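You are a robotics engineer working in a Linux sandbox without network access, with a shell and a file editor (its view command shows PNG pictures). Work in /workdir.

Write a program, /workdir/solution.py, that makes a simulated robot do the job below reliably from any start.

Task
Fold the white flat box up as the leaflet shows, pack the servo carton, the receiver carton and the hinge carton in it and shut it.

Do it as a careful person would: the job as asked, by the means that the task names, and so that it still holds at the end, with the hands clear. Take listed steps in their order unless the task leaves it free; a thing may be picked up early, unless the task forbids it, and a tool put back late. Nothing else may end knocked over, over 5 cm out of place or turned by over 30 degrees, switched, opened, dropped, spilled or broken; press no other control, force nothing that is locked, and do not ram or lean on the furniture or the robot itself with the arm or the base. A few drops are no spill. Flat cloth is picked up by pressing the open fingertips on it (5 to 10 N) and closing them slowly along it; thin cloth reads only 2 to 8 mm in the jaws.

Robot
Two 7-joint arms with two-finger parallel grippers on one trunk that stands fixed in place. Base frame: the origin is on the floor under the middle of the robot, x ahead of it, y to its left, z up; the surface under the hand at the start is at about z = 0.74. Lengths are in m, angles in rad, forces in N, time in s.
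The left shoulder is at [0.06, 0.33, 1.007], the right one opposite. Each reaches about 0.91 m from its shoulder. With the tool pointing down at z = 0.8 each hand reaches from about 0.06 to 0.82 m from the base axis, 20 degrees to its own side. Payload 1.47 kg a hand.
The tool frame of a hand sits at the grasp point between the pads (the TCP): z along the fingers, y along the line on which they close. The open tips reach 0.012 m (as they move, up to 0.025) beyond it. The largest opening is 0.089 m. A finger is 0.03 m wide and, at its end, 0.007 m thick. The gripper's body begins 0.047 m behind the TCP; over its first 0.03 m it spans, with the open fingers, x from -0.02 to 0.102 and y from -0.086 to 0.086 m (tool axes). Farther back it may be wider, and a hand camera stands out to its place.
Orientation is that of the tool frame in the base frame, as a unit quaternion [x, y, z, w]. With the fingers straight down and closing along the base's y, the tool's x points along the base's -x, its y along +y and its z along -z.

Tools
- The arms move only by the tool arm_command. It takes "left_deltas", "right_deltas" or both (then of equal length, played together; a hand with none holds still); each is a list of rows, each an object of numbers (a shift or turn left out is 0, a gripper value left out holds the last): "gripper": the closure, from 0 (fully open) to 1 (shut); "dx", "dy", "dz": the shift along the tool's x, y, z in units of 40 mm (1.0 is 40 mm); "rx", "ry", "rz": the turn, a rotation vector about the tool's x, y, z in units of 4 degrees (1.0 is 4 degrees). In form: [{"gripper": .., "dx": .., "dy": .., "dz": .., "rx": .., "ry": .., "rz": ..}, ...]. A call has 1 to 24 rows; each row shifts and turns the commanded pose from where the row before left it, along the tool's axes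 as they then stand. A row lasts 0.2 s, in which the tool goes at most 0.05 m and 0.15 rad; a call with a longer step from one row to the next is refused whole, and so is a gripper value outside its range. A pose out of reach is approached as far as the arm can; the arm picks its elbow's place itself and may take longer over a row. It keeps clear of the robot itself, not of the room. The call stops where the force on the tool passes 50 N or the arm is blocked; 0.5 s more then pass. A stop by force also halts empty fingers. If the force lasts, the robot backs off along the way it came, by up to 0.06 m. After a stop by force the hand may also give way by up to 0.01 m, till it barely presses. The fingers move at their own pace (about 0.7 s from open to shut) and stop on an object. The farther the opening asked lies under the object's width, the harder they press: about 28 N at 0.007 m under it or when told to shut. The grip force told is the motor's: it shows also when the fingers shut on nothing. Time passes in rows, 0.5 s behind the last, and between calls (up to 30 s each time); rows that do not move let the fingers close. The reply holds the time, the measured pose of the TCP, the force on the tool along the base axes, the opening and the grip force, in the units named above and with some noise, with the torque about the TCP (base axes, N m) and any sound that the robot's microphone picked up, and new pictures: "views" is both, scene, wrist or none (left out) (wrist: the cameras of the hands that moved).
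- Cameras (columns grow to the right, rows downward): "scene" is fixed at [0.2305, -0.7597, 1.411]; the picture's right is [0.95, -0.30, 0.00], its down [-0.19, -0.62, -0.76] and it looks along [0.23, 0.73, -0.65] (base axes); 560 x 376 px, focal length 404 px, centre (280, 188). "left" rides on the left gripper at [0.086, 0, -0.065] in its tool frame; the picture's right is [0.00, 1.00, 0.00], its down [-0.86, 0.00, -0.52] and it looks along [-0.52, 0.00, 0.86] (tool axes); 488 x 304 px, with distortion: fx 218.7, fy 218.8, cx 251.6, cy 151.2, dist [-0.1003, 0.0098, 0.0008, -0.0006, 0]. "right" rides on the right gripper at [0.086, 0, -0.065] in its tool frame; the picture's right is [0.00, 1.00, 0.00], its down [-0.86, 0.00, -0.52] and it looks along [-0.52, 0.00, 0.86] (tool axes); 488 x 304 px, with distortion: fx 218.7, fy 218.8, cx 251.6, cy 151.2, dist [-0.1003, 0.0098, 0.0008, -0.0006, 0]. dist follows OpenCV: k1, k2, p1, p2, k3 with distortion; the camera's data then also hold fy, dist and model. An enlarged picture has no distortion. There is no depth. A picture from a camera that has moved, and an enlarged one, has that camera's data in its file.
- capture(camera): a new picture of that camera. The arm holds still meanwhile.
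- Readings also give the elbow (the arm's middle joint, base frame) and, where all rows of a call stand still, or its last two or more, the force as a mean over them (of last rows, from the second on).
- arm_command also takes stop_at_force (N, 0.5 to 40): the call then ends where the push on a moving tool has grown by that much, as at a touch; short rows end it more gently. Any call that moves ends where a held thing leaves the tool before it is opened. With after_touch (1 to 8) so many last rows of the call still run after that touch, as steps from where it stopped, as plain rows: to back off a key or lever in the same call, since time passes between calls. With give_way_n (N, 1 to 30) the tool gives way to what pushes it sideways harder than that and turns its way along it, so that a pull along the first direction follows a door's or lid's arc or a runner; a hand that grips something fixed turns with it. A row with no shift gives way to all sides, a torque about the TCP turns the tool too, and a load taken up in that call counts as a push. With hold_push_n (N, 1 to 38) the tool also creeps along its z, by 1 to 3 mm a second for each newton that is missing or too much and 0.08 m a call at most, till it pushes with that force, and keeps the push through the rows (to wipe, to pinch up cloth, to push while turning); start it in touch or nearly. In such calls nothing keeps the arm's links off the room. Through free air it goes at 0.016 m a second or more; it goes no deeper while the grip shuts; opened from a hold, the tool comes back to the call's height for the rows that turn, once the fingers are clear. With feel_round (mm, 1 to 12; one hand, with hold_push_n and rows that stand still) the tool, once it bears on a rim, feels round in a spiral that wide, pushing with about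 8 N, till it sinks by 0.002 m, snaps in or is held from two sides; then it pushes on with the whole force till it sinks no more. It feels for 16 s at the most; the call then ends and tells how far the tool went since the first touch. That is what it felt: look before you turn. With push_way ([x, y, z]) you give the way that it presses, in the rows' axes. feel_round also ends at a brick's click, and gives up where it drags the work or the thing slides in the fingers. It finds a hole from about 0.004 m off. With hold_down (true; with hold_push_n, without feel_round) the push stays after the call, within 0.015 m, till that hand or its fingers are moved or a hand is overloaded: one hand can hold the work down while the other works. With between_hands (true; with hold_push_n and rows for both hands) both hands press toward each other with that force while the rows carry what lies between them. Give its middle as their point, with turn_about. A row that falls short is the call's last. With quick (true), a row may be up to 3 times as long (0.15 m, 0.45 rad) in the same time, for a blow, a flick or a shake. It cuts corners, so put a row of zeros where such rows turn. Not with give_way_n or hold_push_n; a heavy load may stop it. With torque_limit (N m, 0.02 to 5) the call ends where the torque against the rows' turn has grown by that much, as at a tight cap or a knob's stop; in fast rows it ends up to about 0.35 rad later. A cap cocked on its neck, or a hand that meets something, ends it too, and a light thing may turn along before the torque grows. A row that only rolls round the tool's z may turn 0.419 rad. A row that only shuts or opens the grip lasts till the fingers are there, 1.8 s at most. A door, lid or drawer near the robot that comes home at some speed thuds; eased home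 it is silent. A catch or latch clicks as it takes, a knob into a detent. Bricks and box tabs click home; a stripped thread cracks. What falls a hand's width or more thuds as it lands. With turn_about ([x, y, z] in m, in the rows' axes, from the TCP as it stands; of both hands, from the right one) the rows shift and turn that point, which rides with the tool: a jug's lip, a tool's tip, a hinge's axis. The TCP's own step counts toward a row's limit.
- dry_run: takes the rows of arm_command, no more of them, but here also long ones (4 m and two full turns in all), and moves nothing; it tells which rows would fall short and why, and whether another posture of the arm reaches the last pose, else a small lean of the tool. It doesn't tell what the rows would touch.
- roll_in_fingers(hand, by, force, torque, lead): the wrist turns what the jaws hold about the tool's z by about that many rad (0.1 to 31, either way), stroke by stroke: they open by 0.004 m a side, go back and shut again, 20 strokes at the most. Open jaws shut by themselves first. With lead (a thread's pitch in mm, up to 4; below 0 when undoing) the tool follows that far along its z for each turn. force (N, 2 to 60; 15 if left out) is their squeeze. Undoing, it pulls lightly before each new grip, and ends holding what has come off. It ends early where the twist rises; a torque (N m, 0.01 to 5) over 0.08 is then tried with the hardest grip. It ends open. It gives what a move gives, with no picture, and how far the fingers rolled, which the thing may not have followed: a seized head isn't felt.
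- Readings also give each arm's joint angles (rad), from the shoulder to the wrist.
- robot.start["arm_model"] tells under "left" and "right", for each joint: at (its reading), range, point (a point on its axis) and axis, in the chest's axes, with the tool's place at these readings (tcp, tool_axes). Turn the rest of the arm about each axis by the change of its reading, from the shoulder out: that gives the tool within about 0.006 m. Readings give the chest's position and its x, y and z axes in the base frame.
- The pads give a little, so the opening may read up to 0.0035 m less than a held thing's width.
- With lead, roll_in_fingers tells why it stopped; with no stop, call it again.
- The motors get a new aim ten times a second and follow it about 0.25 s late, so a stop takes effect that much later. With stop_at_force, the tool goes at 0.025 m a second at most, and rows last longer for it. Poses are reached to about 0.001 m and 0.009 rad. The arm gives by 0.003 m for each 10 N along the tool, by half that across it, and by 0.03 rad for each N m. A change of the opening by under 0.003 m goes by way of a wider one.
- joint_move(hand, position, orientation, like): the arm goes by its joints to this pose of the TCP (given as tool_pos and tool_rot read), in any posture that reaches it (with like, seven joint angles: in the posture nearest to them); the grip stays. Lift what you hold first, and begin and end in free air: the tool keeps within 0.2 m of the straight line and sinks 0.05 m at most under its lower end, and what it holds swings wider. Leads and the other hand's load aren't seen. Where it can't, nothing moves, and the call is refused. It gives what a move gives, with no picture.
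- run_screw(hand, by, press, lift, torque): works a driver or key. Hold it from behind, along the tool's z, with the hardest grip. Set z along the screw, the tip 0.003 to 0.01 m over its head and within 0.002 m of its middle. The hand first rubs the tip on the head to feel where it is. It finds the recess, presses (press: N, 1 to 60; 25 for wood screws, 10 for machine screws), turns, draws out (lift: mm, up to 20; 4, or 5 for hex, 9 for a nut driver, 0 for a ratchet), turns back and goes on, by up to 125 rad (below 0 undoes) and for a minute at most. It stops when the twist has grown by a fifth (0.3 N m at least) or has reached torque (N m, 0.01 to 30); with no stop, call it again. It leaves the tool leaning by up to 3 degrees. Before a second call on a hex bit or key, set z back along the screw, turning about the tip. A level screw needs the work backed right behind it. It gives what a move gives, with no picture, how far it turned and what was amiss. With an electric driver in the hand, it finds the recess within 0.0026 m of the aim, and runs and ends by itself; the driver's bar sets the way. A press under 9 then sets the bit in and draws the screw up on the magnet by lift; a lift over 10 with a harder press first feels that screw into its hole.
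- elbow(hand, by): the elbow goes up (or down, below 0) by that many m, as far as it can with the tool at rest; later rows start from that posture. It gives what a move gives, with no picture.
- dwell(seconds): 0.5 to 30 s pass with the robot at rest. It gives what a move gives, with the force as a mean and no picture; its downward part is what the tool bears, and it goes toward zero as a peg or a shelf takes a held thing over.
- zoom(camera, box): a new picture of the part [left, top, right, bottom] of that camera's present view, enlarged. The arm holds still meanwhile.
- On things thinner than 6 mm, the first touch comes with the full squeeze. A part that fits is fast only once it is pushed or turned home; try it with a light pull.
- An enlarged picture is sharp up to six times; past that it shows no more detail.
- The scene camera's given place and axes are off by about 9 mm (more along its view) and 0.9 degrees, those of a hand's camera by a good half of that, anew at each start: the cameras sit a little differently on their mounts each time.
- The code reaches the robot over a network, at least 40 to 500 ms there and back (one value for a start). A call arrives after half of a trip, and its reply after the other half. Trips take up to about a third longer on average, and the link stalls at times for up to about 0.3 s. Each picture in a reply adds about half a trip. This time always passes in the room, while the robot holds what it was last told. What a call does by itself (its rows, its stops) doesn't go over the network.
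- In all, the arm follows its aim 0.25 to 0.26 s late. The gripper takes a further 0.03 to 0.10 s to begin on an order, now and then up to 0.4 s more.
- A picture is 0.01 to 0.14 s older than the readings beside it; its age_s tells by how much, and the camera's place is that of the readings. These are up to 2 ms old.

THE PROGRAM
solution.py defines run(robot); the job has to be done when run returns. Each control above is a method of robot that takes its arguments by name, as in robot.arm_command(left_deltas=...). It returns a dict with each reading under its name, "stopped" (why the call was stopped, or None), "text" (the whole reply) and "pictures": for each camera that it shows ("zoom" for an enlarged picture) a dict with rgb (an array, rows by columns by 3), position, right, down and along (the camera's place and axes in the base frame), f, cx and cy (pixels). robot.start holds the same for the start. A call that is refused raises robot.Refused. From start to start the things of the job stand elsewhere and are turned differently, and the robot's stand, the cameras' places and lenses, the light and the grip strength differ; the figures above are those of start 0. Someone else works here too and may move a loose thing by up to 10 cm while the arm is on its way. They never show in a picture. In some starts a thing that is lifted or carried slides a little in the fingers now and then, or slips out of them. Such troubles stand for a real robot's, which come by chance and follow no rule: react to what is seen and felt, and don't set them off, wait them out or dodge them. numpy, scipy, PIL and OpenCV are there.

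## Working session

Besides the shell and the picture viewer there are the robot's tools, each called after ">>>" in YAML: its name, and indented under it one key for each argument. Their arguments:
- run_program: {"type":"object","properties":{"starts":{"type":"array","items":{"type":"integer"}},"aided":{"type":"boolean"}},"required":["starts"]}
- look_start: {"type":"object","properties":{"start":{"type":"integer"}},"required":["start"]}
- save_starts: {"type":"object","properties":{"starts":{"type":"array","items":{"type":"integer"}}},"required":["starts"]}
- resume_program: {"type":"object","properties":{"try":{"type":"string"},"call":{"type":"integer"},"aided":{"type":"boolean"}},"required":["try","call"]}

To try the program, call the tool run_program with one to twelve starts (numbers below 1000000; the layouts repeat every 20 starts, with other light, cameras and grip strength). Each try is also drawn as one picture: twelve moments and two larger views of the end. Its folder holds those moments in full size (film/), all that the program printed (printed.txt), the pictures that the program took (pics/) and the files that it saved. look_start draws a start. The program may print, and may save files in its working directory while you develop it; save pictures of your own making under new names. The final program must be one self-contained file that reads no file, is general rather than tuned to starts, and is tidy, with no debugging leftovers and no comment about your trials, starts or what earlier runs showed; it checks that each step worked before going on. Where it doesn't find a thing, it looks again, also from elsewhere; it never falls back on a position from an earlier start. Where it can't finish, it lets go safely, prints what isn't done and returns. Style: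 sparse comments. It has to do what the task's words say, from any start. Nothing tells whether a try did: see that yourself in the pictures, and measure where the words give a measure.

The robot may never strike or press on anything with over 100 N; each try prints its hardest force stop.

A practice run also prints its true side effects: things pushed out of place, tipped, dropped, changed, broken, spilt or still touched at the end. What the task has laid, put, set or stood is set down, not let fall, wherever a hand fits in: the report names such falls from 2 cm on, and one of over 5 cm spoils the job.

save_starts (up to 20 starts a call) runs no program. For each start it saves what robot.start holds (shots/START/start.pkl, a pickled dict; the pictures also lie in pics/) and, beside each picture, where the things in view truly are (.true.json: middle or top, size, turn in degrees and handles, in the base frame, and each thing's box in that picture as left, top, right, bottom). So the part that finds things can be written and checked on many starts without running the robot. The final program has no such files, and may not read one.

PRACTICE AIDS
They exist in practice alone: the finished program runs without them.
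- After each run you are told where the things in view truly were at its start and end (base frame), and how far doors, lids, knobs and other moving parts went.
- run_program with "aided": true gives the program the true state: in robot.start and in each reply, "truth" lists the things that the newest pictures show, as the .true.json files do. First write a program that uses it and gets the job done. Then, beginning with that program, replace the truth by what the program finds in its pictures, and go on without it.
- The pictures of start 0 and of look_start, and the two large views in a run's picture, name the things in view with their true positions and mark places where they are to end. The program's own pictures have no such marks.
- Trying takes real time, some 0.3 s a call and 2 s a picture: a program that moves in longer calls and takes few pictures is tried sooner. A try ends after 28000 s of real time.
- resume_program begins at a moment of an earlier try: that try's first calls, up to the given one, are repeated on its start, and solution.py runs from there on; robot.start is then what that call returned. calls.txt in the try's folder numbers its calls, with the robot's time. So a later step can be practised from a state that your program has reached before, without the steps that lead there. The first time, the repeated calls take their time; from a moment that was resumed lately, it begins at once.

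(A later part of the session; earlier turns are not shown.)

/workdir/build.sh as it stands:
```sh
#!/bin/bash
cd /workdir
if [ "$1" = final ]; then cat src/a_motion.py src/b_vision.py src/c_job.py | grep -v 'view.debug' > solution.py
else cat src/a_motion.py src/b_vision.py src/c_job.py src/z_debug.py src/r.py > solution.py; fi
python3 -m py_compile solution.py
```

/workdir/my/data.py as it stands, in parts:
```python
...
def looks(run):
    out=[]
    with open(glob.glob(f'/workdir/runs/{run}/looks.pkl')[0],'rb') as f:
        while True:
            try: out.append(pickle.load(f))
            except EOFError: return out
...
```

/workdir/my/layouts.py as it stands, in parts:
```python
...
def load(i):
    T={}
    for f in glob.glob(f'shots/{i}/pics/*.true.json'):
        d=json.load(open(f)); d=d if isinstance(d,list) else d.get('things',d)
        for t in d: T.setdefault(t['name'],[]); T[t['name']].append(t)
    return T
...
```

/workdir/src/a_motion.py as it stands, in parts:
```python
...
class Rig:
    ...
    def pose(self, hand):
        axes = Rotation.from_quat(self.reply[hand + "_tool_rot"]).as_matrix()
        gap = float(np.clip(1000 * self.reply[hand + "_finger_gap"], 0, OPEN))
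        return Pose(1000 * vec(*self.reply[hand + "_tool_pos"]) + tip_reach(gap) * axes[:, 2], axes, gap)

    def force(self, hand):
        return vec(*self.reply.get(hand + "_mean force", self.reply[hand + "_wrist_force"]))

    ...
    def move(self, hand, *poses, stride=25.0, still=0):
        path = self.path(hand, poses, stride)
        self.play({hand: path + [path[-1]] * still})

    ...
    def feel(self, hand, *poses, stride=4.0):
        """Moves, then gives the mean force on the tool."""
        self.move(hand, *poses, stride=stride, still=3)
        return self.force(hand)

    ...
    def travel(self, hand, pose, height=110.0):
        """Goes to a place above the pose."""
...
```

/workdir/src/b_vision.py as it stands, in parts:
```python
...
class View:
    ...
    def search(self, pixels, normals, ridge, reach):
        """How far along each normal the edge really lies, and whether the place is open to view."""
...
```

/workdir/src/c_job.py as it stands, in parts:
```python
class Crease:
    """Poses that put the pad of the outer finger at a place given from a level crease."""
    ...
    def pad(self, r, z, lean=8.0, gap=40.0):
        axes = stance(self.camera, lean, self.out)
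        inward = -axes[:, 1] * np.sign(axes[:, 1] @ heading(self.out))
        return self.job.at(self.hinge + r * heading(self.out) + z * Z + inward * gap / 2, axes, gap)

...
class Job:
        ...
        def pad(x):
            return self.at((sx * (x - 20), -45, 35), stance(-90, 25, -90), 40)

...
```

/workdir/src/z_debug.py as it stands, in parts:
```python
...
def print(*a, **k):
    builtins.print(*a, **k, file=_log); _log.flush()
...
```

>>> run_program:
  starts: [5,7,8,10]
  aided: true

```text
start 5: the program ran to its end; ended at 807 s after 398 calls; force stops 0; side effects: none; picture: runs/045_start5/film.png
truly, at the start (base frame, m): white flat box middle [0.423, -0.155, 0.741], turned 165.0 degrees; servo carton middle [0.372, 0.136, 0.75], turned 161.0 degrees; white flat box inside top [0.423, -0.157, 0.743], turned 165.0 degrees; receiver carton middle [0.544, 0.089, 0.749], turned -15.0 degrees; hinge carton middle [0.631, 0.072, 0.749], turned 46.0 degrees; white flat box back wall middle [0.395, -0.259, 0.741], turned to -0.0 degrees (shut 90.0, open 0.0); white flat box left back ear middle [0.513, -0.291, 0.741], turned to 0.0 degrees (shut 90.0, open 0.0); white flat box left lid wing middle [0.475, -0.392, 0.741], turned to 0.0 degrees (shut 90.0, open 0.0); white flat box lid middle [0.367, -0.359, 0.741], turned to -0.0 degrees (shut 90.0, open 0.0); white flat box left side middle [0.542, -0.187, 0.741], turned to 0.0 degrees (shut 90.0, open 0.0); white flat box right back ear middle [0.276, -0.226, 0.741], turned to 0.0 degrees (shut 90.0, open 0.0); white flat box right lid wing middle [0.258, -0.332, 0.741], turned to 0.0 degrees (shut 90.0, open 0.0); white flat box lid flap middle [0.342, -0.454, 0.741],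 turned to 0.0 degrees (shut 90.0, open 0.0); wing rib middle [0.538, 0.154, 0.761], turned -90.0 degrees; wing rib middle [0.533, 0.182, 0.761], turned -90.0 degrees; white flat box right side middle [0.304, -0.123, 0.741], turned to 0.0 degrees (shut 90.0, open 0.0)
truly, at the end (base frame, m): white flat box middle [0.42, -0.068, 0.741], turned -179.0 degrees; aileron servo middle [0.377, 0.205, 0.756], turned -82.0 degrees; wing rib middle [0.533, 0.182, 0.761], turned -90.0 degrees; wing rib middle [0.538, 0.154, 0.761], turned -90.0 degrees; wing rib middle [0.541, 0.21, 0.761], turned -90.0 degrees; white flat box wall top middle [0.419, 0.01, 0.795], turned to 85.3 degrees (shut 90.0, open 0.0); wing rib middle [0.535, 0.238, 0.761], turned -90.0 degrees; root brace middle [0.397, 0.315, 0.752], turned -90.0 degrees; wing rib middle [0.54, 0.266, 0.761], turned -90.0 degrees; white flat box back wall middle [0.421, -0.151, 0.768], turned to 87.6 degrees (shut 90.0, open 0.0); white flat box front wall middle [0.419, 0.014, 0.768], turned to 89.5 degrees (shut 90.0, open 0.0); servo mount middle [0.341, 0.315, 0.755], turned -90.0 degrees; wing rib middle [0.532, 0.294, 0.761], turned -90.0 degrees; white flat box inner wall middle [0.419, 0.006, 0.769], turned to 93.9 degrees (shut 90.0, open 0.0); small rest middle [0.367, 0.315, 0.747], turned -90.0 degrees; rib holder middle [0.532, 0.28, 0.747], turned -90.0 degrees
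truly, parts that move: white flat box back wall turns from 90 (shut) to 0 (open) degrees: -0 at the start, -1.1 to 90.5 on the way, 87.6 at the end; white flat box left back ear turns from 90 (shut) to 0 (open) degrees: 0 at the start, -69.2 to 151.6 on the way, 89.5 at the end; white flat box left lid wing turns from 90 (shut) to 0 (open) degrees: 0 at the start, 0 to 165.5 on the way, 96 at the end; white flat box lid turns from 90 (shut) to 0 (open) degrees: -0 at the start, -0.5 to 92.3 on the way, 92.3 at the end; white flat box left side turns from 90 (shut) to 0 (open) degrees: 0 at the start, 0 to 158.2 on the way, 89.3 at the end; white flat box right back ear turns from 90 (shut) to 0 (open) degrees: 0 at the start, -66.5 to 151.1 on the way, 89.5 at the end; white flat box right lid wing turns from 90 (shut) to 0 (open) degrees: 0 at the start, 0 to 165.4 on the way, 96.3 at the end; white flat box lid flap turns from 90 (shut) to 0 (open) degrees: 0 at the start, 0 to 118.6 on the way, 87.4 at the end
{'bw': '88', 'lbe': '90', 'lfe': '90', 'llw': '96', 'ls': '89', 'l': '92', 'lf': '87', 'rbe': '90', 'rlw': '96', 'rs': '89', 'box': '420,-68,1', 'tilt': '0', 'fw': '90', 'iw': '94', 'rfe': '90', 'wt': '85'} calls 398 The box is folded, packed and shut.

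start 7: the program ran to its end; ended at 1042 s after 541 calls; force stops 1, the hardest at 50 N; side effects: none; picture: runs/045_start7/film.png
truly, at the start (base frame, m): white flat box middle [0.484, -0.166, 0.741], turned 160.0 degrees; servo carton middle [0.342, 0.062, 0.75], turned -33.0 degrees; white flat box inside top [0.483, -0.168, 0.743], turned 160.0 degrees; receiver carton middle [0.549, 0.117, 0.749], turned 171.0 degrees; hinge carton middle [0.647, 0.102, 0.749], turned 87.0 degrees; aileron servo middle [0.377, 0.255, 0.756], turned -82.0 degrees; wing rib middle [0.538, 0.204, 0.761], turned -90.0 degrees; wing rib middle [0.533, 0.232, 0.761], turned -90.0 degrees; white flat box back wall middle [0.446, -0.268, 0.741], turned to -0.0 degrees (shut 90.0, open 0.0); white flat box right back ear middle [0.331, -0.224, 0.741], turned to 0.0 degrees (shut 90.0, open 0.0); wing rib middle [0.541, 0.26, 0.761], turned -90.0 degrees; white flat box right side middle [0.368, -0.123, 0.741], turned to 0.0 degrees (shut 90.0, open 0.0); wing rib middle [0.535, 0.288, 0.761], turned -90.0 degrees; wing rib middle [0.54, 0.316, 0.761], turned -90.0 degrees; white flat box lid middle [0.41, -0.364, 0.741], turned to 0.0 degrees (shut 90.0, open 0.0); white flat box right lid wing middle [0.303, -0.328, 0.741], turned to 0.0 degrees (shut 90.0, open 0.0)
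truly, at the end (base frame, m): white flat box wall top middle [0.419, -0.037, 0.795], turned to 87.0 degrees (shut 90.0, open 0.0); wing rib middle [0.538, 0.204, 0.761], turned -90.0 degrees; aileron servo middle [0.377, 0.255, 0.756], turned -82.0 degrees; wing rib middle [0.533, 0.232, 0.761], turned -90.0 degrees; white flat box back wall middle [0.419, -0.198, 0.768], turned to 87.6 degrees (shut 90.0, open 0.0); white flat box front wall middle [0.419, -0.033, 0.768], turned to 89.5 degrees (shut 90.0, open 0.0); white flat box lid flap middle [0.419, -0.045, 0.773], turned to 87.7 degrees (shut 90.0, open 0.0); white flat box inner wall middle [0.419, -0.041, 0.769], turned to 92.2 degrees (shut 90.0, open 0.0); wing rib middle [0.541, 0.26, 0.761], turned -90.0 degrees; wing rib middle [0.535, 0.288, 0.761], turned -90.0 degrees; white flat box lid middle [0.419, -0.122, 0.795], turned to 92.0 degrees (shut 90.0, open 0.0); wing rib middle [0.54, 0.316, 0.761], turned -90.0 degrees; wing rib middle [0.532, 0.344, 0.761], turned -90.0 degrees; rib holder middle [0.532, 0.33, 0.747], turned -90.0 degrees; white flat box left lid wing middle [0.509, -0.119, 0.775], turned to 96.9 degrees (shut 90.0, open 0.0); white flat box right lid wing middle [0.329, -0.119, 0.775], turned to 95.1 degrees (shut 90.0, open 0.0)
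truly, parts that move: white flat box back wall turns from 90 (shut) to 0 (open) degrees: -0 at the start, -1.3 to 90.5 on the way, 87.6 at the end; white flat box right back ear turns from 90 (shut) to 0 (open) degrees: 0 at the start, -67.9 to 154.2 on the way, 89.5 at the end; white flat box right side turns from 90 (shut) to 0 (open) degrees: 0 at the start, 0 to 157.8 on the way, 89.2 at the end; white flat box lid turns from 90 (shut) to 0 (open) degrees: 0 at the start, -0.4 to 92 on the way, 92 at the end; white flat box right lid wing turns from 90 (shut) to 0 (open) degrees: 0 at the start, 0 to 163.5 on the way, 95.1 at the end; white flat box inner wall turns from 90 (shut) to 0 (open) degrees: -0 at the start, -0 to 128.6 on the way, 92.2 at the end; white flat box wall top turns from 90 (shut) to 0 (open) degrees: -0 at the start, -0 to 90.6 on the way, 87 at the end; white flat box front wall turns from 90 (shut) to 0 (open) degrees: -0 at the start, -0.1 to 90.6 on the way, 89.5 at the end
TROUBLE 49 an arm was stopped: stopped in row 9 (right hand): the force on the tool passed its limit at 50 N (the readings are from after the stop); the commande
TROUBLE 96 a panel's edge would not lift
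TROUBLE 429 an arm was stopped: stopped in row 4 (left hand): the held thing left the tool; the commanded pose is now the measured one
TROUBLE 453 an arm was stopped: stopped in row 11 (left hand): the held thing left the tool; the commanded pose is now the measured one
{'bw': '88', 'l': '92', 'rbe': '90', 'rlw': '95', 'rs': '89', 'box': '419,-115,0', 'tilt': '0', 'fw': '90', 'iw': '92', 'lfe': '90', 'rfe': '90', 'wt': '87', 'lbe': '89', 'ls': '89', 'llw': '97', 'lf': '88'} calls 541 The box is folded, packed and shut.

start 8: the program ran to its end; ended at 808 s after 395 calls; force stops 0; side effects: none; picture: runs/045_start8/film.png
truly, at the start (base frame, m): white flat box middle [0.4, -0.097, 0.741], turned 169.0 degrees; servo carton middle [0.497, 0.142, 0.75], turned 27.0 degrees; white flat box inside top [0.4, -0.099, 0.743], turned 169.0 degrees; receiver carton middle [0.613, 0.105, 0.749], turned 91.0 degrees; hinge carton middle [0.256, 0.183, 0.749], turned -137.0 degrees; leaflet middle [0.74, -0.157, 0.873], turned -88.0 degrees; white flat box left side middle [0.521, -0.121, 0.741], turned to 0.0 degrees (shut 90.0, open 0.0); white flat box left back ear middle [0.5, -0.227, 0.741], turned to 0.0 degrees (shut 90.0, open 0.0); wing rib middle [0.485, 0.288, 0.761], turned -90.0 degrees; wing rib middle [0.49, 0.316, 0.761], turned -90.0 degrees; wing rib middle [0.482, 0.344, 0.761], turned -90.0 degrees; wing rib middle [0.491, 0.26, 0.761], turned -90.0 degrees; wing rib middle [0.483, 0.232, 0.761], turned -90.0 degrees; wing rib middle [0.486, 0.372, 0.761], turned -90.0 degrees; rib holder middle [0.482, 0.33, 0.747], turned -90.0 degrees; white flat box left front ear middle [0.542, -0.016, 0.741], turned to -0.0 degrees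 (shut 90.0, open 0.0)
truly, at the end (base frame, m): wing rib middle [0.483, 0.232, 0.761], turned -90.0 degrees; wing rib middle [0.488, 0.204, 0.761], turned -90.0 degrees; aileron servo middle [0.327, 0.255, 0.756], turned -82.0 degrees; wing rib middle [0.491, 0.26, 0.761], turned -90.0 degrees; wing rib middle [0.485, 0.288, 0.761], turned -90.0 degrees; wing rib middle [0.49, 0.316, 0.761], turned -90.0 degrees; white flat box wall top middle [0.402, 0.048, 0.795], turned to 85.4 degrees (shut 90.0, open 0.0); wing rib middle [0.482, 0.344, 0.761], turned -90.0 degrees; white flat box back wall middle [0.404, -0.113, 0.768], turned to 87.7 degrees (shut 90.0, open 0.0); white flat box front wall middle [0.402, 0.052, 0.768], turned to 89.5 degrees (shut 90.0, open 0.0); rib holder middle [0.482, 0.33, 0.747], turned -90.0 degrees; root brace middle [0.347, 0.365, 0.752], turned -90.0 degrees; white flat box inner wall middle [0.402, 0.045, 0.769], turned to 93.8 degrees (shut 90.0, open 0.0); white flat box lid flap middle [0.402, 0.04, 0.772], turned to 87.2 degrees (shut 90.0, open 0.0); wing rib middle [0.486, 0.372, 0.761], turned -90.0 degrees; servo mount middle [0.291, 0.365, 0.755], turned -90.0 degrees
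truly, parts that move: white flat box left side turns from 90 (shut) to 0 (open) degrees: 0 at the start, 0 to 158.9 on the way, 89.3 at the end; white flat box left back ear turns from 90 (shut) to 0 (open) degrees: 0 at the start, -71.6 to 150.6 on the way, 89.5 at the end; white flat box left front ear turns from 90 (shut) to 0 (open) degrees: -0 at the start, -71.6 to 152.9 on the way, 89.6 at the end; white flat box left lid wing turns from 90 (shut) to 0 (open) degrees: 0 at the start, 0 to 165.8 on the way, 96.2 at the end; white flat box back wall turns from 90 (shut) to 0 (open) degrees: -0 at the start, -1 to 90.5 on the way, 87.7 at the end; white flat box front wall turns from 90 (shut) to 0 (open) degrees: -0 at the start, -0.1 to 90.6 on the way, 89.5 at the end; white flat box lid turns from 90 (shut) to 0 (open) degrees: 0 at the start, -0.4 to 92.6 on the way, 92.6 at the end; white flat box right back ear turns from 90 (shut) to 0 (open) degrees: 0 at the start, -53.8 to 152 on the way, 89.5 at the end
{'bw': '88', 'fw': '90', 'lbe': '90', 'lfe': '90', 'llw': '96', 'ls': '89', 'l': '93', 'box': '403,-30,1', 'tilt': '0', 'iw': '94', 'rbe': '90', 'rfe': '90', 'rlw': '95', 'rs': '89', 'wt': '85', 'lf': '87'} calls 395 The box is folded, packed and shut.

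start 10: the program ran to its end; ended at 1085 s after 617 calls; force stops 0; side effects: none; picture: runs/045_start10/film.png
truly, at the start (base frame, m): white flat box middle [0.423, -0.061, 0.741], turned -152.0 degrees; servo carton middle [0.395, 0.261, 0.75], turned -6.0 degrees; white flat box inside top [0.424, -0.062, 0.743], turned -152.0 degrees; receiver carton middle [0.489, 0.232, 0.749], turned 132.0 degrees; hinge carton middle [0.579, 0.172, 0.749], turned -57.0 degrees; wing rib middle [0.533, 0.332, 0.761], turned -90.0 degrees; wing rib middle [0.538, 0.304, 0.761], turned -90.0 degrees; wing rib middle [0.541, 0.36, 0.761], turned -90.0 degrees; wing rib middle [0.535, 0.388, 0.761], turned -90.0 degrees; aileron servo middle [0.377, 0.355, 0.756], turned -82.0 degrees; wing rib middle [0.54, 0.416, 0.761], turned -90.0 degrees; wing rib middle [0.532, 0.444, 0.761], turned -90.0 degrees; rib holder middle [0.532, 0.43, 0.747], turned -90.0 degrees; root brace middle [0.397, 0.465, 0.752], turned -90.0 degrees; wing rib middle [0.537, 0.472, 0.761], turned -90.0 degrees; servo mount middle [0.341, 0.465, 0.755], turned -90.0 degrees
truly, at the end (base frame, m): white flat box wall top middle [0.388, 0.126, 0.795], turned to 82.3 degrees (shut 90.0, open 0.0); white flat box lid middle [0.396, 0.041, 0.791], turned to 94.7 degrees (shut 90.0, open 0.0); white flat box inner wall middle [0.388, 0.123, 0.769], turned to 96.9 degrees (shut 90.0, open 0.0); white flat box front wall middle [0.388, 0.13, 0.768], turned to 89.5 degrees (shut 90.0, open 0.0); white flat box lid flap middle [0.389, 0.118, 0.766], turned to 85.1 degrees (shut 90.0, open 0.0); white flat box right lid wing middle [0.305, 0.035, 0.771], turned to 94.2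 degrees (shut 90.0, open 0.0); white flat box right side middle [0.299, 0.039, 0.768], turned to 89.7 degrees (shut 90.0, open 0.0); white flat box left side middle [0.491, 0.057, 0.768], turned to 89.7 degrees (shut 90.0, open 0.0); white flat box back wall middle [0.402, -0.034, 0.768], turned to 87.8 degrees (shut 90.0, open 0.0); wing rib middle [0.538, 0.304, 0.761], turned -90.0 degrees; aileron servo middle [0.377, 0.355, 0.756], turned -82.0 degrees; wing rib middle [0.533, 0.332, 0.761], turned -90.0 degrees; wing rib middle [0.541, 0.36, 0.761], turned -90.0 degrees; wing rib middle [0.535, 0.388, 0.761], turned -90.0 degrees; wing rib middle [0.54, 0.416, 0.761], turned -90.0 degrees
truly, parts that move: white flat box inner wall turns from 90 (shut) to 0 (open) degrees: -0 at the start, -0 to 128.1 on the way, 96.9 at the end; white flat box right side turns from 90 (shut) to 0 (open) degrees: 0 at the start, 0 to 155.7 on the way, 89.7 at the end; white flat box wall top turns from 90 (shut) to 0 (open) degrees: -0 at the start, -0.1 to 88.4 on the way, 82.3 at the end; white flat box back wall turns from 90 (shut) to 0 (open) degrees: -0 at the start, -1.1 to 90.5 on the way, 87.8 at the end; white flat box front wall turns from 90 (shut) to 0 (open) degrees: -0 at the start, -0.1 to 90.5 on the way, 89.5 at the end; white flat box right back ear turns from 90 (shut) to 0 (open) degrees: 0 at the start, -61.4 to 152.6 on the way, 89.5 at the end; white flat box right front ear turns from 90 (shut) to 0 (open) degrees: -0 at the start, -61.4 to 153 on the way, 89.6 at the end; white flat box left front ear turns from 90 (shut) to 0 (open) degrees: -0 at the start, -70.8 to 151.7 on the way, 89.6 at the end
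TROUBLE 448 the lid does not stay down
TROUBLE 502 the lid does not stay down
TROUBLE 559 the lid does not stay down
TROUBLE 612 the lid does not stay down
{'bw': '88', 'fw': '90', 'iw': '97', 'lbe': '90', 'lfe': '90', 'ls': '90', 'rbe': '90', 'rfe': '90', 'rs': '90', 'wt': '82', 'box': '414,49,2', 'tilt': '0', 'l': '95', 'rlw': '94', 'llw': '96', 'lf': '85'} calls 617 Giving up: the lid does not stay down. Not done: making sure that the lid stays shut.
```

```bash
cd /workdir; grep -v ^scan /tmp/cs5.txt; awk '/^\[(2[0-9]|[3-9][0-9]|1[01][0-9])\]/{p=1} /^\[12[0-9]\]/{p=0} p' runs/045_start7/log.txt | grep -vE "^    |File|Traceback|^$|jump [lr] $|look [0-9]+ $" | cut -c1-150
```

```text
WRONG 36r hinge 24 (52, 32, 18) [589.9 246.3 749. ]
290 50.419689655303955
041_start0 300 [300.0]
041_start6 300 [300.0]
041_start9 248 [250.0]
041_start12 200 [200.0]
037_start4 204 [200.0]
   CARTON hinge (array([648.5, 100.8, 749. ]), 90, (52, 32, 18)) ([0.647, 0.102, 0.749], 87.0, 0)
   CARTON servo (array([342.6,  61. , 750. ]), 148, (56, 36, 20)) ([0.342, 0.062, 0.75], -33.0, 0)
   CARTON receiver (array([551.1, 116.6, 749. ]), 171, (58, 36, 18)) ([0.549, 0.117, 0.749], 171.0, 0)
   FIT fold_sides/square_up q0.99 [ 483.5 -166.1  -20.6] err [-0.5 -0.1 -0.6] 
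   FIT fold_sides/square_up q0.94 [ 483.5 -164.1  -20.6] err [-0.5  1.9 -0.6] 
[34] look:1 look 11 box=419,-200,0
   FIT fold_sides/square_up q0.99 [ 418.2 -199.8    0.1] err [-0.8  0.2  0.1] 
   FIT fold_sides/hold q0.85 [ 419.1 -200.8    0.1] err [ 0.1 -0.8  0.1] 
[41] hold:6  l (0.2,44.8,8.7) g50 F(-0.1,-0.6,4.5) 
[42] hold:6  l (-0.3,44.8,8.1) g52 F(-1.5,1.0,18.8) 
[43] hold:6  l (-0.6,44.7,8.0) g53 F(-2.0,-0.5,25.0) 
   FIT fold_sides/fold_side/get_under q0.72 [ 418.7 -198.7    0.1] err [-0.3  1.3  0.1] 
[48] catch_edge:10  r (-136.7,32.3,3.3) g41 F(-2.2,-2.4,6.7) 
   NOTE 49 ['stopped in row 9 (right hand): the force on the tool passed its limit at 50 N (the readings are from after the stop); the commanded pose 
<run_path>.Failed: an arm was stopped: stopped in row 9 (right hand): the force on the tool passed its limit at 50 N (the readings are from after the 
Trying again: an arm was stopped: stopped in row 9 (right hand): the force on the tool passed its limit at 50 N (the readings are from after the stop)
[58] overview:1 jump r rbe=1 rfe=1 box=418,-202,0
   FIT find_box q0.83 [ 417.4 -200.     0.3] err [-0.6  2.   0.3] 
   CARTON hinge (array([648.8, 100.6, 749. ]), 91, (52, 32, 18)) ([0.647, 0.102, 0.749], 87.0, 0)
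   CARTON servo (array([342.4,  60.9, 750. ]), 148, (56, 36, 20)) ([0.342, 0.062, 0.75], -33.0, 0)
   CARTON receiver (array([550.2, 116. , 749. ]), 172, (58, 36, 18)) ([0.549, 0.117, 0.749], 171.0, 0)
   FIT fold_sides/hold q0.94 [ 418.1 -202.2    0.3] err [ 0.1 -0.2  0.3] 
[68] hold:6  l (-0.7,44.4,8.9) g50 F(-0.2,0.8,6.4) 
[69] hold:6  l (-1.1,44.1,8.1) g52 F(-0.8,-1.0,17.3) 
[70] hold:6  l (-1.4,44.1,8.1) g53 F(-2.3,-0.4,26.2) 
   FIT fold_sides/fold_side/get_under q0.70 [ 417.5 -199.2    0.2] err [-0.5  2.8  0.2] 
[75] catch_edge:10  r (-136.4,32.6,3.3) g40 F(-1.3,-1.2,3.7) 
[76] catch_edge:18  r (-116.8,32.8,6.3) g40 F(-5.8,2.0,3.5) 
[77] catch_edge:18  r (-113.5,32.5,7.5) g40 F(0.0,0.1,0.3) 
   FIT fold_sides/fold_side/get_under q0.71 [ 417.9 -199.4    0.2] err [-0.1  2.6  0.2] 
   FIT fold_sides/fold_side/get_under q0.72 [ 417.8 -199.3    0.2] err [-0.2  2.7  0.2] 
   FIT fold_sides/fold_side/get_under q0.73 [ 417.9 -199.9    0.2] err [-0.1  2.1  0.2] 
   FIT fold_sides/fold_side/get_under q0.67 [ 417.1 -199.9    0. ] err [-0.9  2.1  0. ] 
   FIT fold_sides/fold_side/get_under q0.33 [ 417.4 -199.7    0.1] err [-0.6  2.3  0.1] 
   FIT fold_sides/fold_side/get_under q0.29 [ 417.4 -199.8    0. ] err [-0.6  2.2  0. ] 
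   FIT fold_sides/fold_side/get_under q0.30 [ 417.4 -199.7    0.1] err [-0.6  2.3  0.1] 
   FIT fold_sides/fold_side/get_under q0.36 [ 417.4 -199.7    0. ] err [-0.6  2.3  0. ] 
[83] catch_edge:10  r (-136.2,32.7,3.1) g41 F(-3.7,-0.6,5.1) 
[84] catch_edge:18  r (-117.8,31.5,6.3) g41 F(-1.1,0.1,3.1) box=419,-202,0
   FIT fold_sides/fold_side/get_under q0.72 [ 418.3 -199.3    0.2] err [-0.7  2.7  0.2] 
   FIT fold_sides/fold_side/get_under q0.72 [ 418.3 -199.2    0.2] err [-0.7  2.8  0.2] 
   FIT fold_sides/fold_side/get_under q0.73 [ 418.4 -199.8    0.2] err [-0.6  2.2  0.2] 
   FIT fold_sides/fold_side/get_under q0.67 [ 417.6 -199.7   -0. ] err [-1.4  2.3 -0. ] 
   FIT fold_sides/fold_side/get_under q0.33 [ 417.9 -199.5    0. ] err [-1.1  2.5  0. ] 
   FIT fold_sides/fold_side/get_under q0.28 [ 417.9 -199.6   -0. ] err [-1.1  2.4 -0. ] 
   FIT fold_sides/fold_side/get_under q0.30 [ 417.9 -199.6    0. ] err [-1.1  2.4  0. ] 
   FIT fold_sides/fold_side/get_under q0.36 [ 417.9 -199.5    0. ] err [-1.1  2.5  0. ] 
[90] catch_edge:10  r (-135.8,31.3,3.5) g40 F(-0.4,-3.0,5.5) 
[91] catch_edge:18  r (-122.1,31.3,3.3) g43 F(-11.4,0.5,3.2) box=424,-201,1
[92] catch_edge:18  r (-119.3,30.6,3.3) g43 F(-12.9,0.9,1.5) box=427,-201,1
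[93] catch_edge:18  r (-115.8,29.8,4.5) g43 F(-12.9,0.5,-0.0) rs=1 box=431,-201,2
[94] catch_edge:18  r (-113.8,29.6,5.7) g43 F(-13.3,0.1,0.2) rs=2 box=433,-201,2
[95] catch_edge:28  r (-96.8,32.5,45.0) g40 F(-0.2,-0.2,0.1) rs=7 box=434,-200,2
<run_path>.Failed: a panel's edge would not lift
Trying again: a panel's edge would not lift.
[105] overview:1 jump r box=433,-200,2
   FIT find_box q0.82 [ 433.  -198.9    1.9] err [ 0.   1.1 -0.1] rs~9(+2)
   CARTON hinge (array([648.7, 101. , 749. ]), 88, (52, 32, 18)) ([0.647, 0.102, 0.749], 87.0, 0)
   CARTON servo (array([342.4,  60.9, 750. ]), 147, (56, 36, 20)) ([0.342, 0.062, 0.75], -33.0, 0)
   CARTON receiver (array([550.6, 116. , 749. ]), 172, (58, 36, 18)) ([0.549, 0.117, 0.749], 171.0, 0)
   FIT fold_sides/square_up q0.99 [ 433.4 -200.6    1.8] err [ 0.4 -0.6 -0.2] 
   FIT fold_sides/square_up q0.78 [ 433.1 -198.1    1.8] err [ 0.1  1.9 -0.2] 
```

```bash
cd /workdir && grep -A22 "shut:3[3-9]" runs/045_start10/log.txt | head -40 | cut -c1-150; echo; awk '/^\[41[7-9]\]/{p=1} /^\[49[0-9]\]/{p=0} p' runs/045_start7/log.txt | grep -E "CARTON|NOTE|DONE" | cut -c1-170
```

```text
[398] shut:34  l (-0.4,55.5,59.1) g0 F(0.4,0.1,1.0) l=92 lf=88
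[400] shut:36  r (0.3,-51.4,68.5) g89 F(0.0,-0.0,0.0) 
[402] park:2 jump r 
[402] _att2:5 STAGE DONE 
[405] hover:2 jump l lf=87
[406] look:1 look 66 
   FIT check_shut/inspect q0.92 [420.6  46.9   0.6] err [ 0.6 -2.1 -0.4] bw~90(+2)
[407] hover:2 jump l 
[408] look:1 look 67 
   FIT check_shut/inspect q0.95 [419.2  50.1   0.8] err [-0.8  1.1 -0.2] bw~86(-2)
   FIT check_shut/inspect q0.68 [419.2  50.1   0.8] err [-0.8  1.1 -0.2] bw~86(-2)
   FIT check_shut/inspect q0.90 [419.2  50.1   0.8] err [-0.8  1.1 -0.2] bw~86(-2) l~33(-59)
   FIT check_shut/inspect q0.91 [419.2  50.1   0.8] err [-0.8  1.1 -0.2] bw~86(-2)
   FIT check_shut/inspect q0.78 [419.2  50.2   0.8] err [-0.8  1.2 -0.2] bw~86(-2) l~63(-29)
   FIT check_shut/inspect q0.95 [419.2  50.1   0.8] err [-0.8  1.1 -0.2] bw~86(-2) l~82(-10)
   FIT check_shut/inspect q0.91 [419.2  50.1   0.8] err [-0.8  1.1 -0.2] bw~86(-2) l~106(+14)
   FIT check_shut/inspect q0.88 [419.2  50.1   0.8] err [-0.8  1.1 -0.2] bw~86(-2) l~112(+20)
[410] hover:2 jump l 
[411] look:1 look 68 
   FIT check_shut/hold q0.94 [419.4  47.4   0.8] err [-0.6 -1.6 -0.2] bw~89(+1) l~87(-5)
[413] hold:6  l (-1.3,57.0,58.5) g0 F(0.2,0.0,-0.3) 
[414] hold:6  l (-2.7,57.0,54.0) g0 F(0.2,-0.6,1.2) ls=90 l=94 lf=86 rs=90 box=420,48,1
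[415] hold:6  l (-3.9,57.3,52.4) g0 F(0.4,0.4,1.0) lf=85
[416] hold:6  l (-3.9,57.5,51.2) g0 F(-1.6,-0.7,7.5) l=95

   CARTON servo (array([419. , -90.1, 753. ]), 1, (56, 36, 20)) ([0.42, -0.09, 0.753], 0.0, 0)
[417] _att2:5 STAGE DONE 
   CARTON receiver (array([550.7, 116.1, 749. ]), 171, (58, 36, 18)) ([0.549, 0.117, 0.749], 171.0, 0)
   CARTON receiver (array([550.7, 116.1, 749. ]), 171, (58, 36, 18)) ([0.549, 0.117, 0.749], 171.0, 0)
   CARTON receiver (array([548.2, 116.6, 749. ]), 171, (58, 36, 18)) ([0.549, 0.117, 0.749], 171.0, 0)
   CARTON receiver (array([548.2, 116.4, 749. ]), 170, (58, 36, 18)) ([0.549, 0.117, 0.749], 171.0, 0)
   NOTE 429 ['stopped in row 4 (left hand): the held thing left the tool; the commanded pose is now the measured one']
   CARTON receiver (array([551.2, 114.8, 749. ]), 171, (58, 36, 18)) ([0.549, 0.116, 0.749], 170.0, 0)
   CARTON receiver (array([551.2, 114.8, 749. ]), 171, (58, 36, 18)) ([0.549, 0.116, 0.749], 170.0, 0)
   CARTON receiver (array([548.2, 115.9, 749. ]), 170, (58, 36, 18)) ([0.549, 0.116, 0.749], 170.0, 0)
   CARTON receiver (array([548.4, 115.5, 749. ]), 170, (58, 36, 18)) ([0.549, 0.116, 0.749], 170.0, 0)
   NOTE 453 ['stopped in row 11 (left hand): the held thing left the tool; the commanded pose is now the measured one']
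   CARTON receiver (array([495.5,  34.1, 749. ]), -7, (58, 36, 18)) ([0.495, 0.035, 0.749], 173.0, 0)
   CARTON receiver (array([495.5,  34.1, 749. ]), -7, (58, 36, 18)) ([0.495, 0.035, 0.749], 173.0, 0)
   CARTON receiver (array([493.8,  35.3, 749. ]), -7, (58, 36, 18)) ([0.495, 0.035, 0.749], 173.0, 0)
   CARTON receiver (array([493.8,  35.3, 749. ]), -7, (58, 36, 18)) ([0.495, 0.035, 0.749], 173.0, 0)
   CARTON receiver (array([ 372.3, -138.4,  752. ]), 0, (58, 36, 18)) ([0.374, -0.138, 0.752], -180.0, 0)
[483] _att2:5 STAGE DONE 
   CARTON hinge (array([649.1, 100.9, 749. ]), 91, (52, 32, 18)) ([0.647, 0.102, 0.749], 87.0, 0)
   CARTON hinge (array([649.1, 100.9, 749. ]), 91, (52, 32, 18)) ([0.647, 0.102, 0.749], 87.0, 0)
   CARTON hinge (array([646.7, 102.9, 749. ]), 87, (52, 32, 18)) ([0.647, 0.102, 0.749], 87.0, 0)
```

```bash
cd /workdir && cat > my/catch.py <<'E'
import re,sys,glob
for d in sys.argv[1:]:
    cur=[]; box=''
    for l in open(d+'/log.txt'):
        m=re.search(r'catch_edge:(\d+)  (.) \(([^)]*)\) g(\d+) F\(([^)]*)\)(.*)',l)
        if m:
            p=list(map(float,m[3].split(','))); F=list(map(float,m[5].split(',')))
            if not cur: ax=0 if abs(p[0])>50 else 1; sg=1 if p[ax]>0 else -1; p0=p; cur=[f"{d[5:]} {'XY'[ax]}{'+' if sg>0 else '-'}{'w' if ax==0 and p[1]<-100 else ' '} @{box} g{m[4]}"]
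            cur.append(f"{(p0[ax]-p[ax])*sg:.0f},{p[2]:.1f}:{F[ax]*sg:.0f},{F[2]:.0f}")
        elif cur and 'look' in l: print(' | '.join(cur)); cur=[]
        b=re.search(r'box=(-?\d+,-?\d+)',l)
        if b: box=b[1]
E
python3 my/catch.py runs/04[145]_* | sort -k2,2 -s
```

```text
041_start0 X+  @477,-140 g41 | 0,3.8:-0,3 | 13,3.8:12,-0 | 30,42.0:10,4
041_start12 X+  @408,-124 g40 | 0,3.7:0,1 | -1,3.5:-0,4 | 12,3.4:11,2 | 15,3.7:10,2 | 16,3.6:12,1 | 33,40.1:9,4
041_start6 X+  @478,-115 g40 | 0,3.8:0,1 | -0,3.6:-0,3 | 13,3.5:11,0 | 30,41.3:10,5
041_start9 X+  @429,-177 g40 | 0,3.5:-0,2 | 13,3.7:11,0 | 31,42.0:9,5
044_start1 X+  @412,-105 g40 | 0,3.3:1,2 | 14,3.6:10,0 | 15,3.2:10,1 | 18,3.2:11,1 | 32,39.0:8,3
044_start2 X+  @429,-154 g40 | 0,3.7:-0,2 | 13,3.9:11,0 | 30,41.8:9,5
045_start10 X+  @427,-39 g40 | 0,3.6:-0,3 | 13,4.4:10,0 | 14,4.2:10,0 | 31,41.9:8,4
045_start5 X+  @428,-149 g40 | 0,3.6:-1,3 | 13,3.3:9,1 | 16,3.3:10,0 | 32,39.8:9,3
045_start7 X+  @424,-200 g40 | 0,3.5:-0,2 | 11,4.6:12,-0 | 29,42.9:9,5
045_start8 X+  @409,-114 g40 | 0,3.7:-1,2 | 13,3.4:11,0 | 31,41.8:10,4
041_start12 X+w @406,-45 g40 | 0,3.4:-0,3 | 13,3.4:11,1 | 28,35.1:10,5
041_start6 X+w @480,-28 g40 | 0,3.6:-0,2 | 10,4.0:12,0 | 25,34.9:10,5
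041_start9 X+w @430,-93 g40 | 0,3.6:-0,2 | 13,4.1:11,1 | 26,34.5:10,4
044_start1 X+w @400,-20 g40 | 0,3.6:-0,2 | 12,3.6:12,0 | 26,34.3:10,4
044_start2 X+w @424,-76 g40 | 0,4.0:0,0 | -0,3.5:-0,2 | 12,3.5:11,-0 | 25,34.2:11,4
045_start10 X+w @419,46 g40 | 0,3.7:-1,3 | 13,4.3:12,0 | 27,34.7:10,4
045_start5 X+w @420,-69 g40 | 0,3.5:-0,2 | 12,4.3:11,-0 | 27,35.0:10,4
045_start7 X+w @419,-116 g40 | 0,3.5:-0,3 | 11,3.8:11,0 | 26,35.5:9,4
045_start8 X+w @402,-32 g40 | 0,3.6:-0,2 | 12,4.4:12,0 | 26,35.9:11,6
041_start0 X-  @472,-140 g40 | -0,3.5:-0,2 | 12,3.6:11,0 | 31,42.6:12,8
041_start12 X-  @400,-124 g41 | -0,3.3:4,11 | 14,3.3:13,5 | 16,3.6:11,0 | 33,41.4:11,6
041_start6 X-  @473,-116 g41 | -0,3.7:2,6 | 12,3.6:11,0 | 32,42.9:12,8
041_start9 X-  @423,-177 g40 | -0,3.2:1,8 | 14,3.6:11,1 | 33,41.9:13,8
044_start1 X-  @403,-106 g41 | -0,3.0:4,13 | 15,3.4:12,4 | 18,3.8:11,1 | 36,42.6:9,4
044_start2 X-  @423,-154 g41 | -0,3.8:2,6 | 13,3.2:11,2 | 33,42.4:13,9
045_start10 X-  @419,-40 g40 | -0,3.5:1,3 | 12,3.6:10,-0 | 14,4.1:10,-0 | 33,42.5:10,6
045_start5 X-  @419,-150 g40 | -0,3.6:2,5 | 14,3.4:11,2 | 15,3.4:14,4 | 33,42.4:11,7
045_start7 X-  @419,-200 g41 | -0,3.3:2,7
045_start7 X-  @418,-202 g40 | -0,3.3:1,4 | 20,6.3:6,4 | 23,7.5:-0,0
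045_start7 X-  @418,-202 g41 | -0,3.1:4,5 | 18,6.3:1,3
045_start7 X-  @419,-202 g40 | -0,3.5:0,6 | 14,3.3:11,3 | 17,3.3:13,2 | 20,4.5:13,-0 | 22,5.7:13,0 | 39,45.0:0,0
045_start7 X-  @419,-200 g40 | -0,3.9:0,3 | 14,3.9:11,1 | 36,40.9:6,2
045_start8 X-  @401,-114 g41 | -0,3.6:1,6 | 13,4.0:9,-0 | 15,3.8:11,0 | 34,42.5:10,5
041_start12 X-w @403,-45 g70 | -0,5.7:0,0 | -0,5.4:1,5 | 13,5.7:10,0 | 15,6.3:12,-0 | 28,35.7:9,3
041_start6 X-w @478,-29 g41 | -0,3.5:4,9 | 13,3.2:12,3 | 26,34.3:13,7
041_start9 X-w @427,-95 g40 | -0,3.5:0,3 | 10,3.8:11,0 | 26,34.4:13,7
044_start1 X-w @399,-20 g41 | -0,3.8:0,1 | -0,3.8:0,4 | 10,3.3:12,2 | 26,34.2:14,8
044_start2 X-w @420,-76 g40 | -0,3.6:1,4 | 12,3.4:10,0 | 13,4.2:11,-0 | 29,35.6:10,4
045_start10 X-w @416,45 g40 | -0,3.4:1,8 | 14,3.7:11,0 | 28,34.9:13,7
045_start5 X-w @418,-70 g40 | -0,3.4:1,3 | 10,3.4:12,2 | 26,34.3:15,8
045_start7 X-w @417,-116 g71 | -0,5.5:1,4 | 10,6.7:10,-0 | 26,38.0:12,7
045_start8 X-w @400,-32 g71 | -0,5.3:1,5 | 12,6.8:11,-0 | 28,36.7:12,7
041_start0 Y+  @473,-140 g40 | 0,3.7:-0,2 | 10,3.2:12,1 | 29,43.1:14,10
041_start12 Y+  @400,-124 g40 | 0,3.9:0,-0 | 0,3.6:0,3 | 11,3.5:14,2 | 30,42.5:16,12
041_start6 Y+  @474,-115 g41 | 0,3.7:1,4 | 9,3.9:12,0 | 30,44.8:13,10
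041_start9 Y+  @425,-177 g40 | 0,3.4:1,3 | 10,3.5:12,0 | 30,44.5:14,11
044_start1 Y+  @404,-105 g40 | 0,3.7:0,2 | 10,3.4:12,1 | 31,44.6:12,9
044_start2 Y+  @423,-153 g40 | 0,3.7:0,1 | 0,3.6:0,4 | 10,3.3:14,3 | 29,43.1:15,11
045_start10 Y+  @422,-39 g40 | 0,3.7:0,1 | 0,3.6:0,5 | 10,3.4:13,2 | 29,41.8:15,11
045_start5 Y+  @421,-149 g40 | 0,3.7:1,4 | 9,3.4:14,2 | 31,44.3:14,12
045_start7 Y+  @420,-199 g40 | 0,3.5:0,1 | -1,3.3:1,6 | 9,3.3:14,5 | 9,3.4:14,3 | 30,44.2:14,11
045_start8 Y+  @404,-114 g40 | 0,3.6:1,5 | 10,3.6:13,1 | 30,44.5:14,11
041_start12 Y-  @403,-45 g40 | -0,3.5:1,3 | 11,5.7:18,1 | 26,36.3:15,11
041_start6 Y-  @479,-29 g40 | -0,3.5:0,5 | 11,4.7:16,1 | 25,35.2:14,9
041_start9 Y-  @428,-93 g40 | -0,3.5:0,4 | 11,4.9:17,0 | 26,36.9:14,11
044_start1 Y-  @397,-20 g40 | -0,3.6:-0,1 | -1,3.1:0,4 | 11,4.1:18,1 | 25,35.5:16,12
044_start2 Y-  @421,-76 g40 | -0,3.3:0,2 | 10,3.8:16,1 | 25,35.8:15,11
045_start10 Y-  @417,46 g40 | -0,3.6:-0,5 | 11,4.7:17,0 | 26,36.0:15,11
045_start5 Y-  @418,-69 g40 | -0,3.6:-0,3 | 11,4.0:16,0 | 25,35.4:14,9
045_start7 Y-  @417,-116 g40 | -0,3.5:0,4 | 12,5.6:16,0 | 26,35.5:14,9
045_start8 Y-  @400,-31 g40 | -0,3.8:-0,3 | 11,3.9:15,0 | 26,35.6:14,10
```

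```bash
cd /workdir
cat >> src/z_debug.py <<'E'
def restore(robot, run, call):
    j = Job(robot); L = []
    with open(f'/workdir/runs/{run}/looks.pkl', 'rb') as f, suppress(EOFError):
        while True: L.append(pickle.load(f))
    l = next((l for l in L if l['call'] > call), L[-1])
    j.box.state = l['prior']; j.box.slack = l['slack']; j.eyes.mounts = l['mounts']; j.eyes.tables = l['tables']; j.table_edge = l['edge']; j.places = l['places']
    return j
E
sed -n 43,50p runs/045_start7/calls.txt; cat > src/r.py <<'E'
def run(robot):
    j = restore(robot, '045_start7', 44); rig = j.rig
    c = Crease(j, (-96.5, 32), 180, -90)
    rig.travel('right', c.pad(43.5, 0))
    print(rig.reply['right_joint angles'], rig.reply['right_elbow'], [x['range'] for x in robot.start.get('arm_model', {}).get('right', {}).get('joints', [])] if 'arm_model' in robot.start else '')
    rig.move('right', c.pad(61.5, 40), c.pad(60.5, 5))
    rig.feel('right', c.pad(59.5, -.5))
    for d in (-3, -1, 1, 3, 5, 7, 9, 11, 13):
        rig.feel('right', c.pad(53.5 - d, -.5 + .3 * max(d - 1, 0)), stride=3)
        print(d, rig.reply['right_joint angles'], rig.pose('right').tip - rig.aim['right'].tip, rig.force('left'))
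E
./build.sh
```

```text
43 82.3 s arm_command
44 83.7 s arm_command
45 85.9 s joint_move
46 86.0 s capture
47 87.9 s arm_command
48 89.6 s arm_command
49 91.9 s arm_command
50 92.1 s capture
```

>>> resume_program:
  try: "045_start7"
  call: 43
  aided: true

```text
start 7: the program ran to its end; ended at 103 s after 13 calls; force stops 0; side effects: parcel is still touched; parcel right side is still touched; picture: runs/046_start7/film.png
truly, at the start (base frame, m): white flat box middle [0.484, -0.166, 0.741], turned 160.0 degrees; servo carton middle [0.342, 0.062, 0.75], turned -33.0 degrees; white flat box inside top [0.483, -0.168, 0.743], turned 160.0 degrees; receiver carton middle [0.549, 0.117, 0.749], turned 171.0 degrees; hinge carton middle [0.647, 0.102, 0.749], turned 87.0 degrees; aileron servo middle [0.377, 0.255, 0.756], turned -82.0 degrees; wing rib middle [0.538, 0.204, 0.761], turned -90.0 degrees; wing rib middle [0.533, 0.232, 0.761], turned -90.0 degrees; white flat box back wall middle [0.446, -0.268, 0.741], turned to -0.0 degrees (shut 90.0, open 0.0); white flat box right back ear middle [0.331, -0.224, 0.741], turned to 0.0 degrees (shut 90.0, open 0.0); wing rib middle [0.541, 0.26, 0.761], turned -90.0 degrees; white flat box right side middle [0.368, -0.123, 0.741], turned to 0.0 degrees (shut 90.0, open 0.0); wing rib middle [0.535, 0.288, 0.761], turned -90.0 degrees; wing rib middle [0.54, 0.316, 0.761], turned -90.0 degrees; white flat box lid middle [0.41, -0.364, 0.741], turned to 0.0 degrees (shut 90.0, open 0.0); white flat box right lid wing middle [0.303, -0.328, 0.741], turned to 0.0 degrees (shut 90.0, open 0.0)
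truly, at the end (base frame, m): white flat box middle [0.425, -0.2, 0.741], turned -179.0 degrees; servo carton middle [0.342, 0.062, 0.75], turned -33.0 degrees; white flat box inside top [0.425, -0.202, 0.743], turned -179.0 degrees; receiver carton middle [0.549, 0.117, 0.749], turned 171.0 degrees; hinge carton middle [0.647, 0.102, 0.749], turned 87.0 degrees; white flat box right side middle [0.302, -0.202, 0.742], turned to 0.4 degrees (shut 90.0, open 0.0); white flat box front wall middle [0.423, -0.092, 0.742], turned to 0.1 degrees (shut 90.0, open 0.0); white flat box right front ear middle [0.3, -0.095, 0.742], turned to 0.1 degrees (shut 90.0, open 0.0); white flat box wall top middle [0.422, -0.062, 0.742], turned to 0.0 degrees (shut 90.0, open 0.0); white flat box inner wall middle [0.421, -0.032, 0.742], turned to 0.0 degrees (shut 90.0, open 0.0); white flat box left side middle [0.548, -0.197, 0.742], turned to 0.2 degrees (shut 90.0, open 0.0); white flat box left front ear middle [0.546, -0.09, 0.742], turned to 0.1 degrees (shut 90.0, open 0.0); white flat box right back ear middle [0.304, -0.31, 0.742], turned to 0.3 degrees (shut 90.0, open 0.0); white flat box back wall middle [0.427, -0.308, 0.741], turned to 0.0 degrees (shut 90.0, open 0.0); white flat box left back ear middle [0.55, -0.305, 0.742], turned to 0.3 degrees (shut 90.0, open 0.0); white flat box right lid wing middle [0.317, -0.417, 0.742], turned to 0.0 degrees (shut 90.0, open 0.0)
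truly, parts that move: white flat box back wall turns from 90 (shut) to 0 (open) degrees: -0 at the start, -0 to -0 on the way, 0 at the end; white flat box right back ear turns from 90 (shut) to 0 (open) degrees: 0 at the start, 0 to 0.3 on the way, 0.3 at the end; white flat box right side turns from 90 (shut) to 0 (open) degrees: 0 at the start, 0 to 0.4 on the way, 0.4 at the end; white flat box lid turns from 90 (shut) to 0 (open) degrees: 0 at the start, 0 to 0 on the way, -0 at the end; white flat box right lid wing turns from 90 (shut) to 0 (open) degrees: 0 at the start, 0 to 0 on the way, 0 at the end; white flat box inner wall turns from 90 (shut) to 0 (open) degrees: -0 at the start, -0 to -0 on the way, 0 at the end; white flat box wall top turns from 90 (shut) to 0 (open) degrees: -0 at the start, -0 to -0 on the way, 0 at the end; white flat box front wall turns from 90 (shut) to 0 (open) degrees: -0 at the start, -0 to 0.1 on the way, 0.1 at the end
```

```bash
cd /workdir && cut -c1-200 $(ls -d runs/* | tail -1)/log.txt
```

```text
[2] run:3 jump r box=419,-200,0
[0.595, -0.618, 0.061, 2.902, -0.072, 0.749, 2.265] [-0.0477, -0.3996, 1.2765] []
[4] run:6  r (-136.6,32.6,3.4) g41 F(-2.0,-3.3,7.8) 
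[5] run:8  r (-133.7,32.7,3.7) g41 F(-3.0,-1.0,6.3) 
-3 [0.454, -0.209, 0.204, 3.021, -0.18, 0.223, 2.398] [-0.5  0.7  1.4] [-1.6 -0.8 24.7]
[6] run:8  r (-131.8,32.4,3.6) g41 F(-2.6,-0.9,5.3) 
-1 [0.449, -0.204, 0.202, 3.018, -0.183, 0.223, 2.396] [-0.6  0.4  1.3] [-1.8 -0.4 24.8]
[7] run:8  r (-129.4,32.7,3.5) g42 F(-4.7,-0.8,8.5) 
1 [0.443, -0.197, 0.201, 3.011, -0.187, 0.222, 2.389] [-0.2  0.7  1.2] [-1.8 -0.3 24.7]
[8] run:8  r (-128.7,32.9,3.5) g42 F(-5.6,0.2,7.9) 
3 [0.445, -0.194, 0.197, 3.007, -0.182, 0.225, 2.381] [-1.5  0.9  0.7] [-1.7 -0.7 24.7]
[9] run:8  r (-128.3,32.9,3.6) g42 F(-7.7,1.7,6.6) 
5 [0.447, -0.192, 0.194, 3.004, -0.178, 0.227, 2.375] [-3.1  0.9  0.1] [-1.6 -0.6 24.4]
[10] run:8  r (-127.8,32.8,3.4) g43 F(-9.5,2.7,4.7) 
7 [0.447, -0.188, 0.192, 3.002, -0.175, 0.229, 2.37] [-4.7  0.8 -0.7] [-1.3 -0.8 24. ]
[11] run:8  r (-126.6,31.9,3.6) g43 F(-10.0,2.1,2.7) box=420,-200,1
9 [0.443, -0.187, 0.19, 2.998, -0.176, 0.23, 2.365] [-5.5 -0.1 -1.1] [ 0.1 -1.3 23.4]
[12] run:8  r (-124.2,31.3,3.4) g43 F(-10.9,1.7,2.8) box=423,-200,1
11 [0.44, -0.182, 0.185, 2.993, -0.176, 0.23, 2.354] [-5.  -0.7 -1.9] [ 1.1 -1.5 22.9]
[13] run:8  r (-122.1,30.8,3.7) g43 F(-10.4,1.4,0.7) box=425,-200,1
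13 [0.433, -0.178, 0.185, 2.99, -0.182, 0.23, 2.351] [-4.9 -1.2 -2.1] [ 2.  -1.8 22.8]
```

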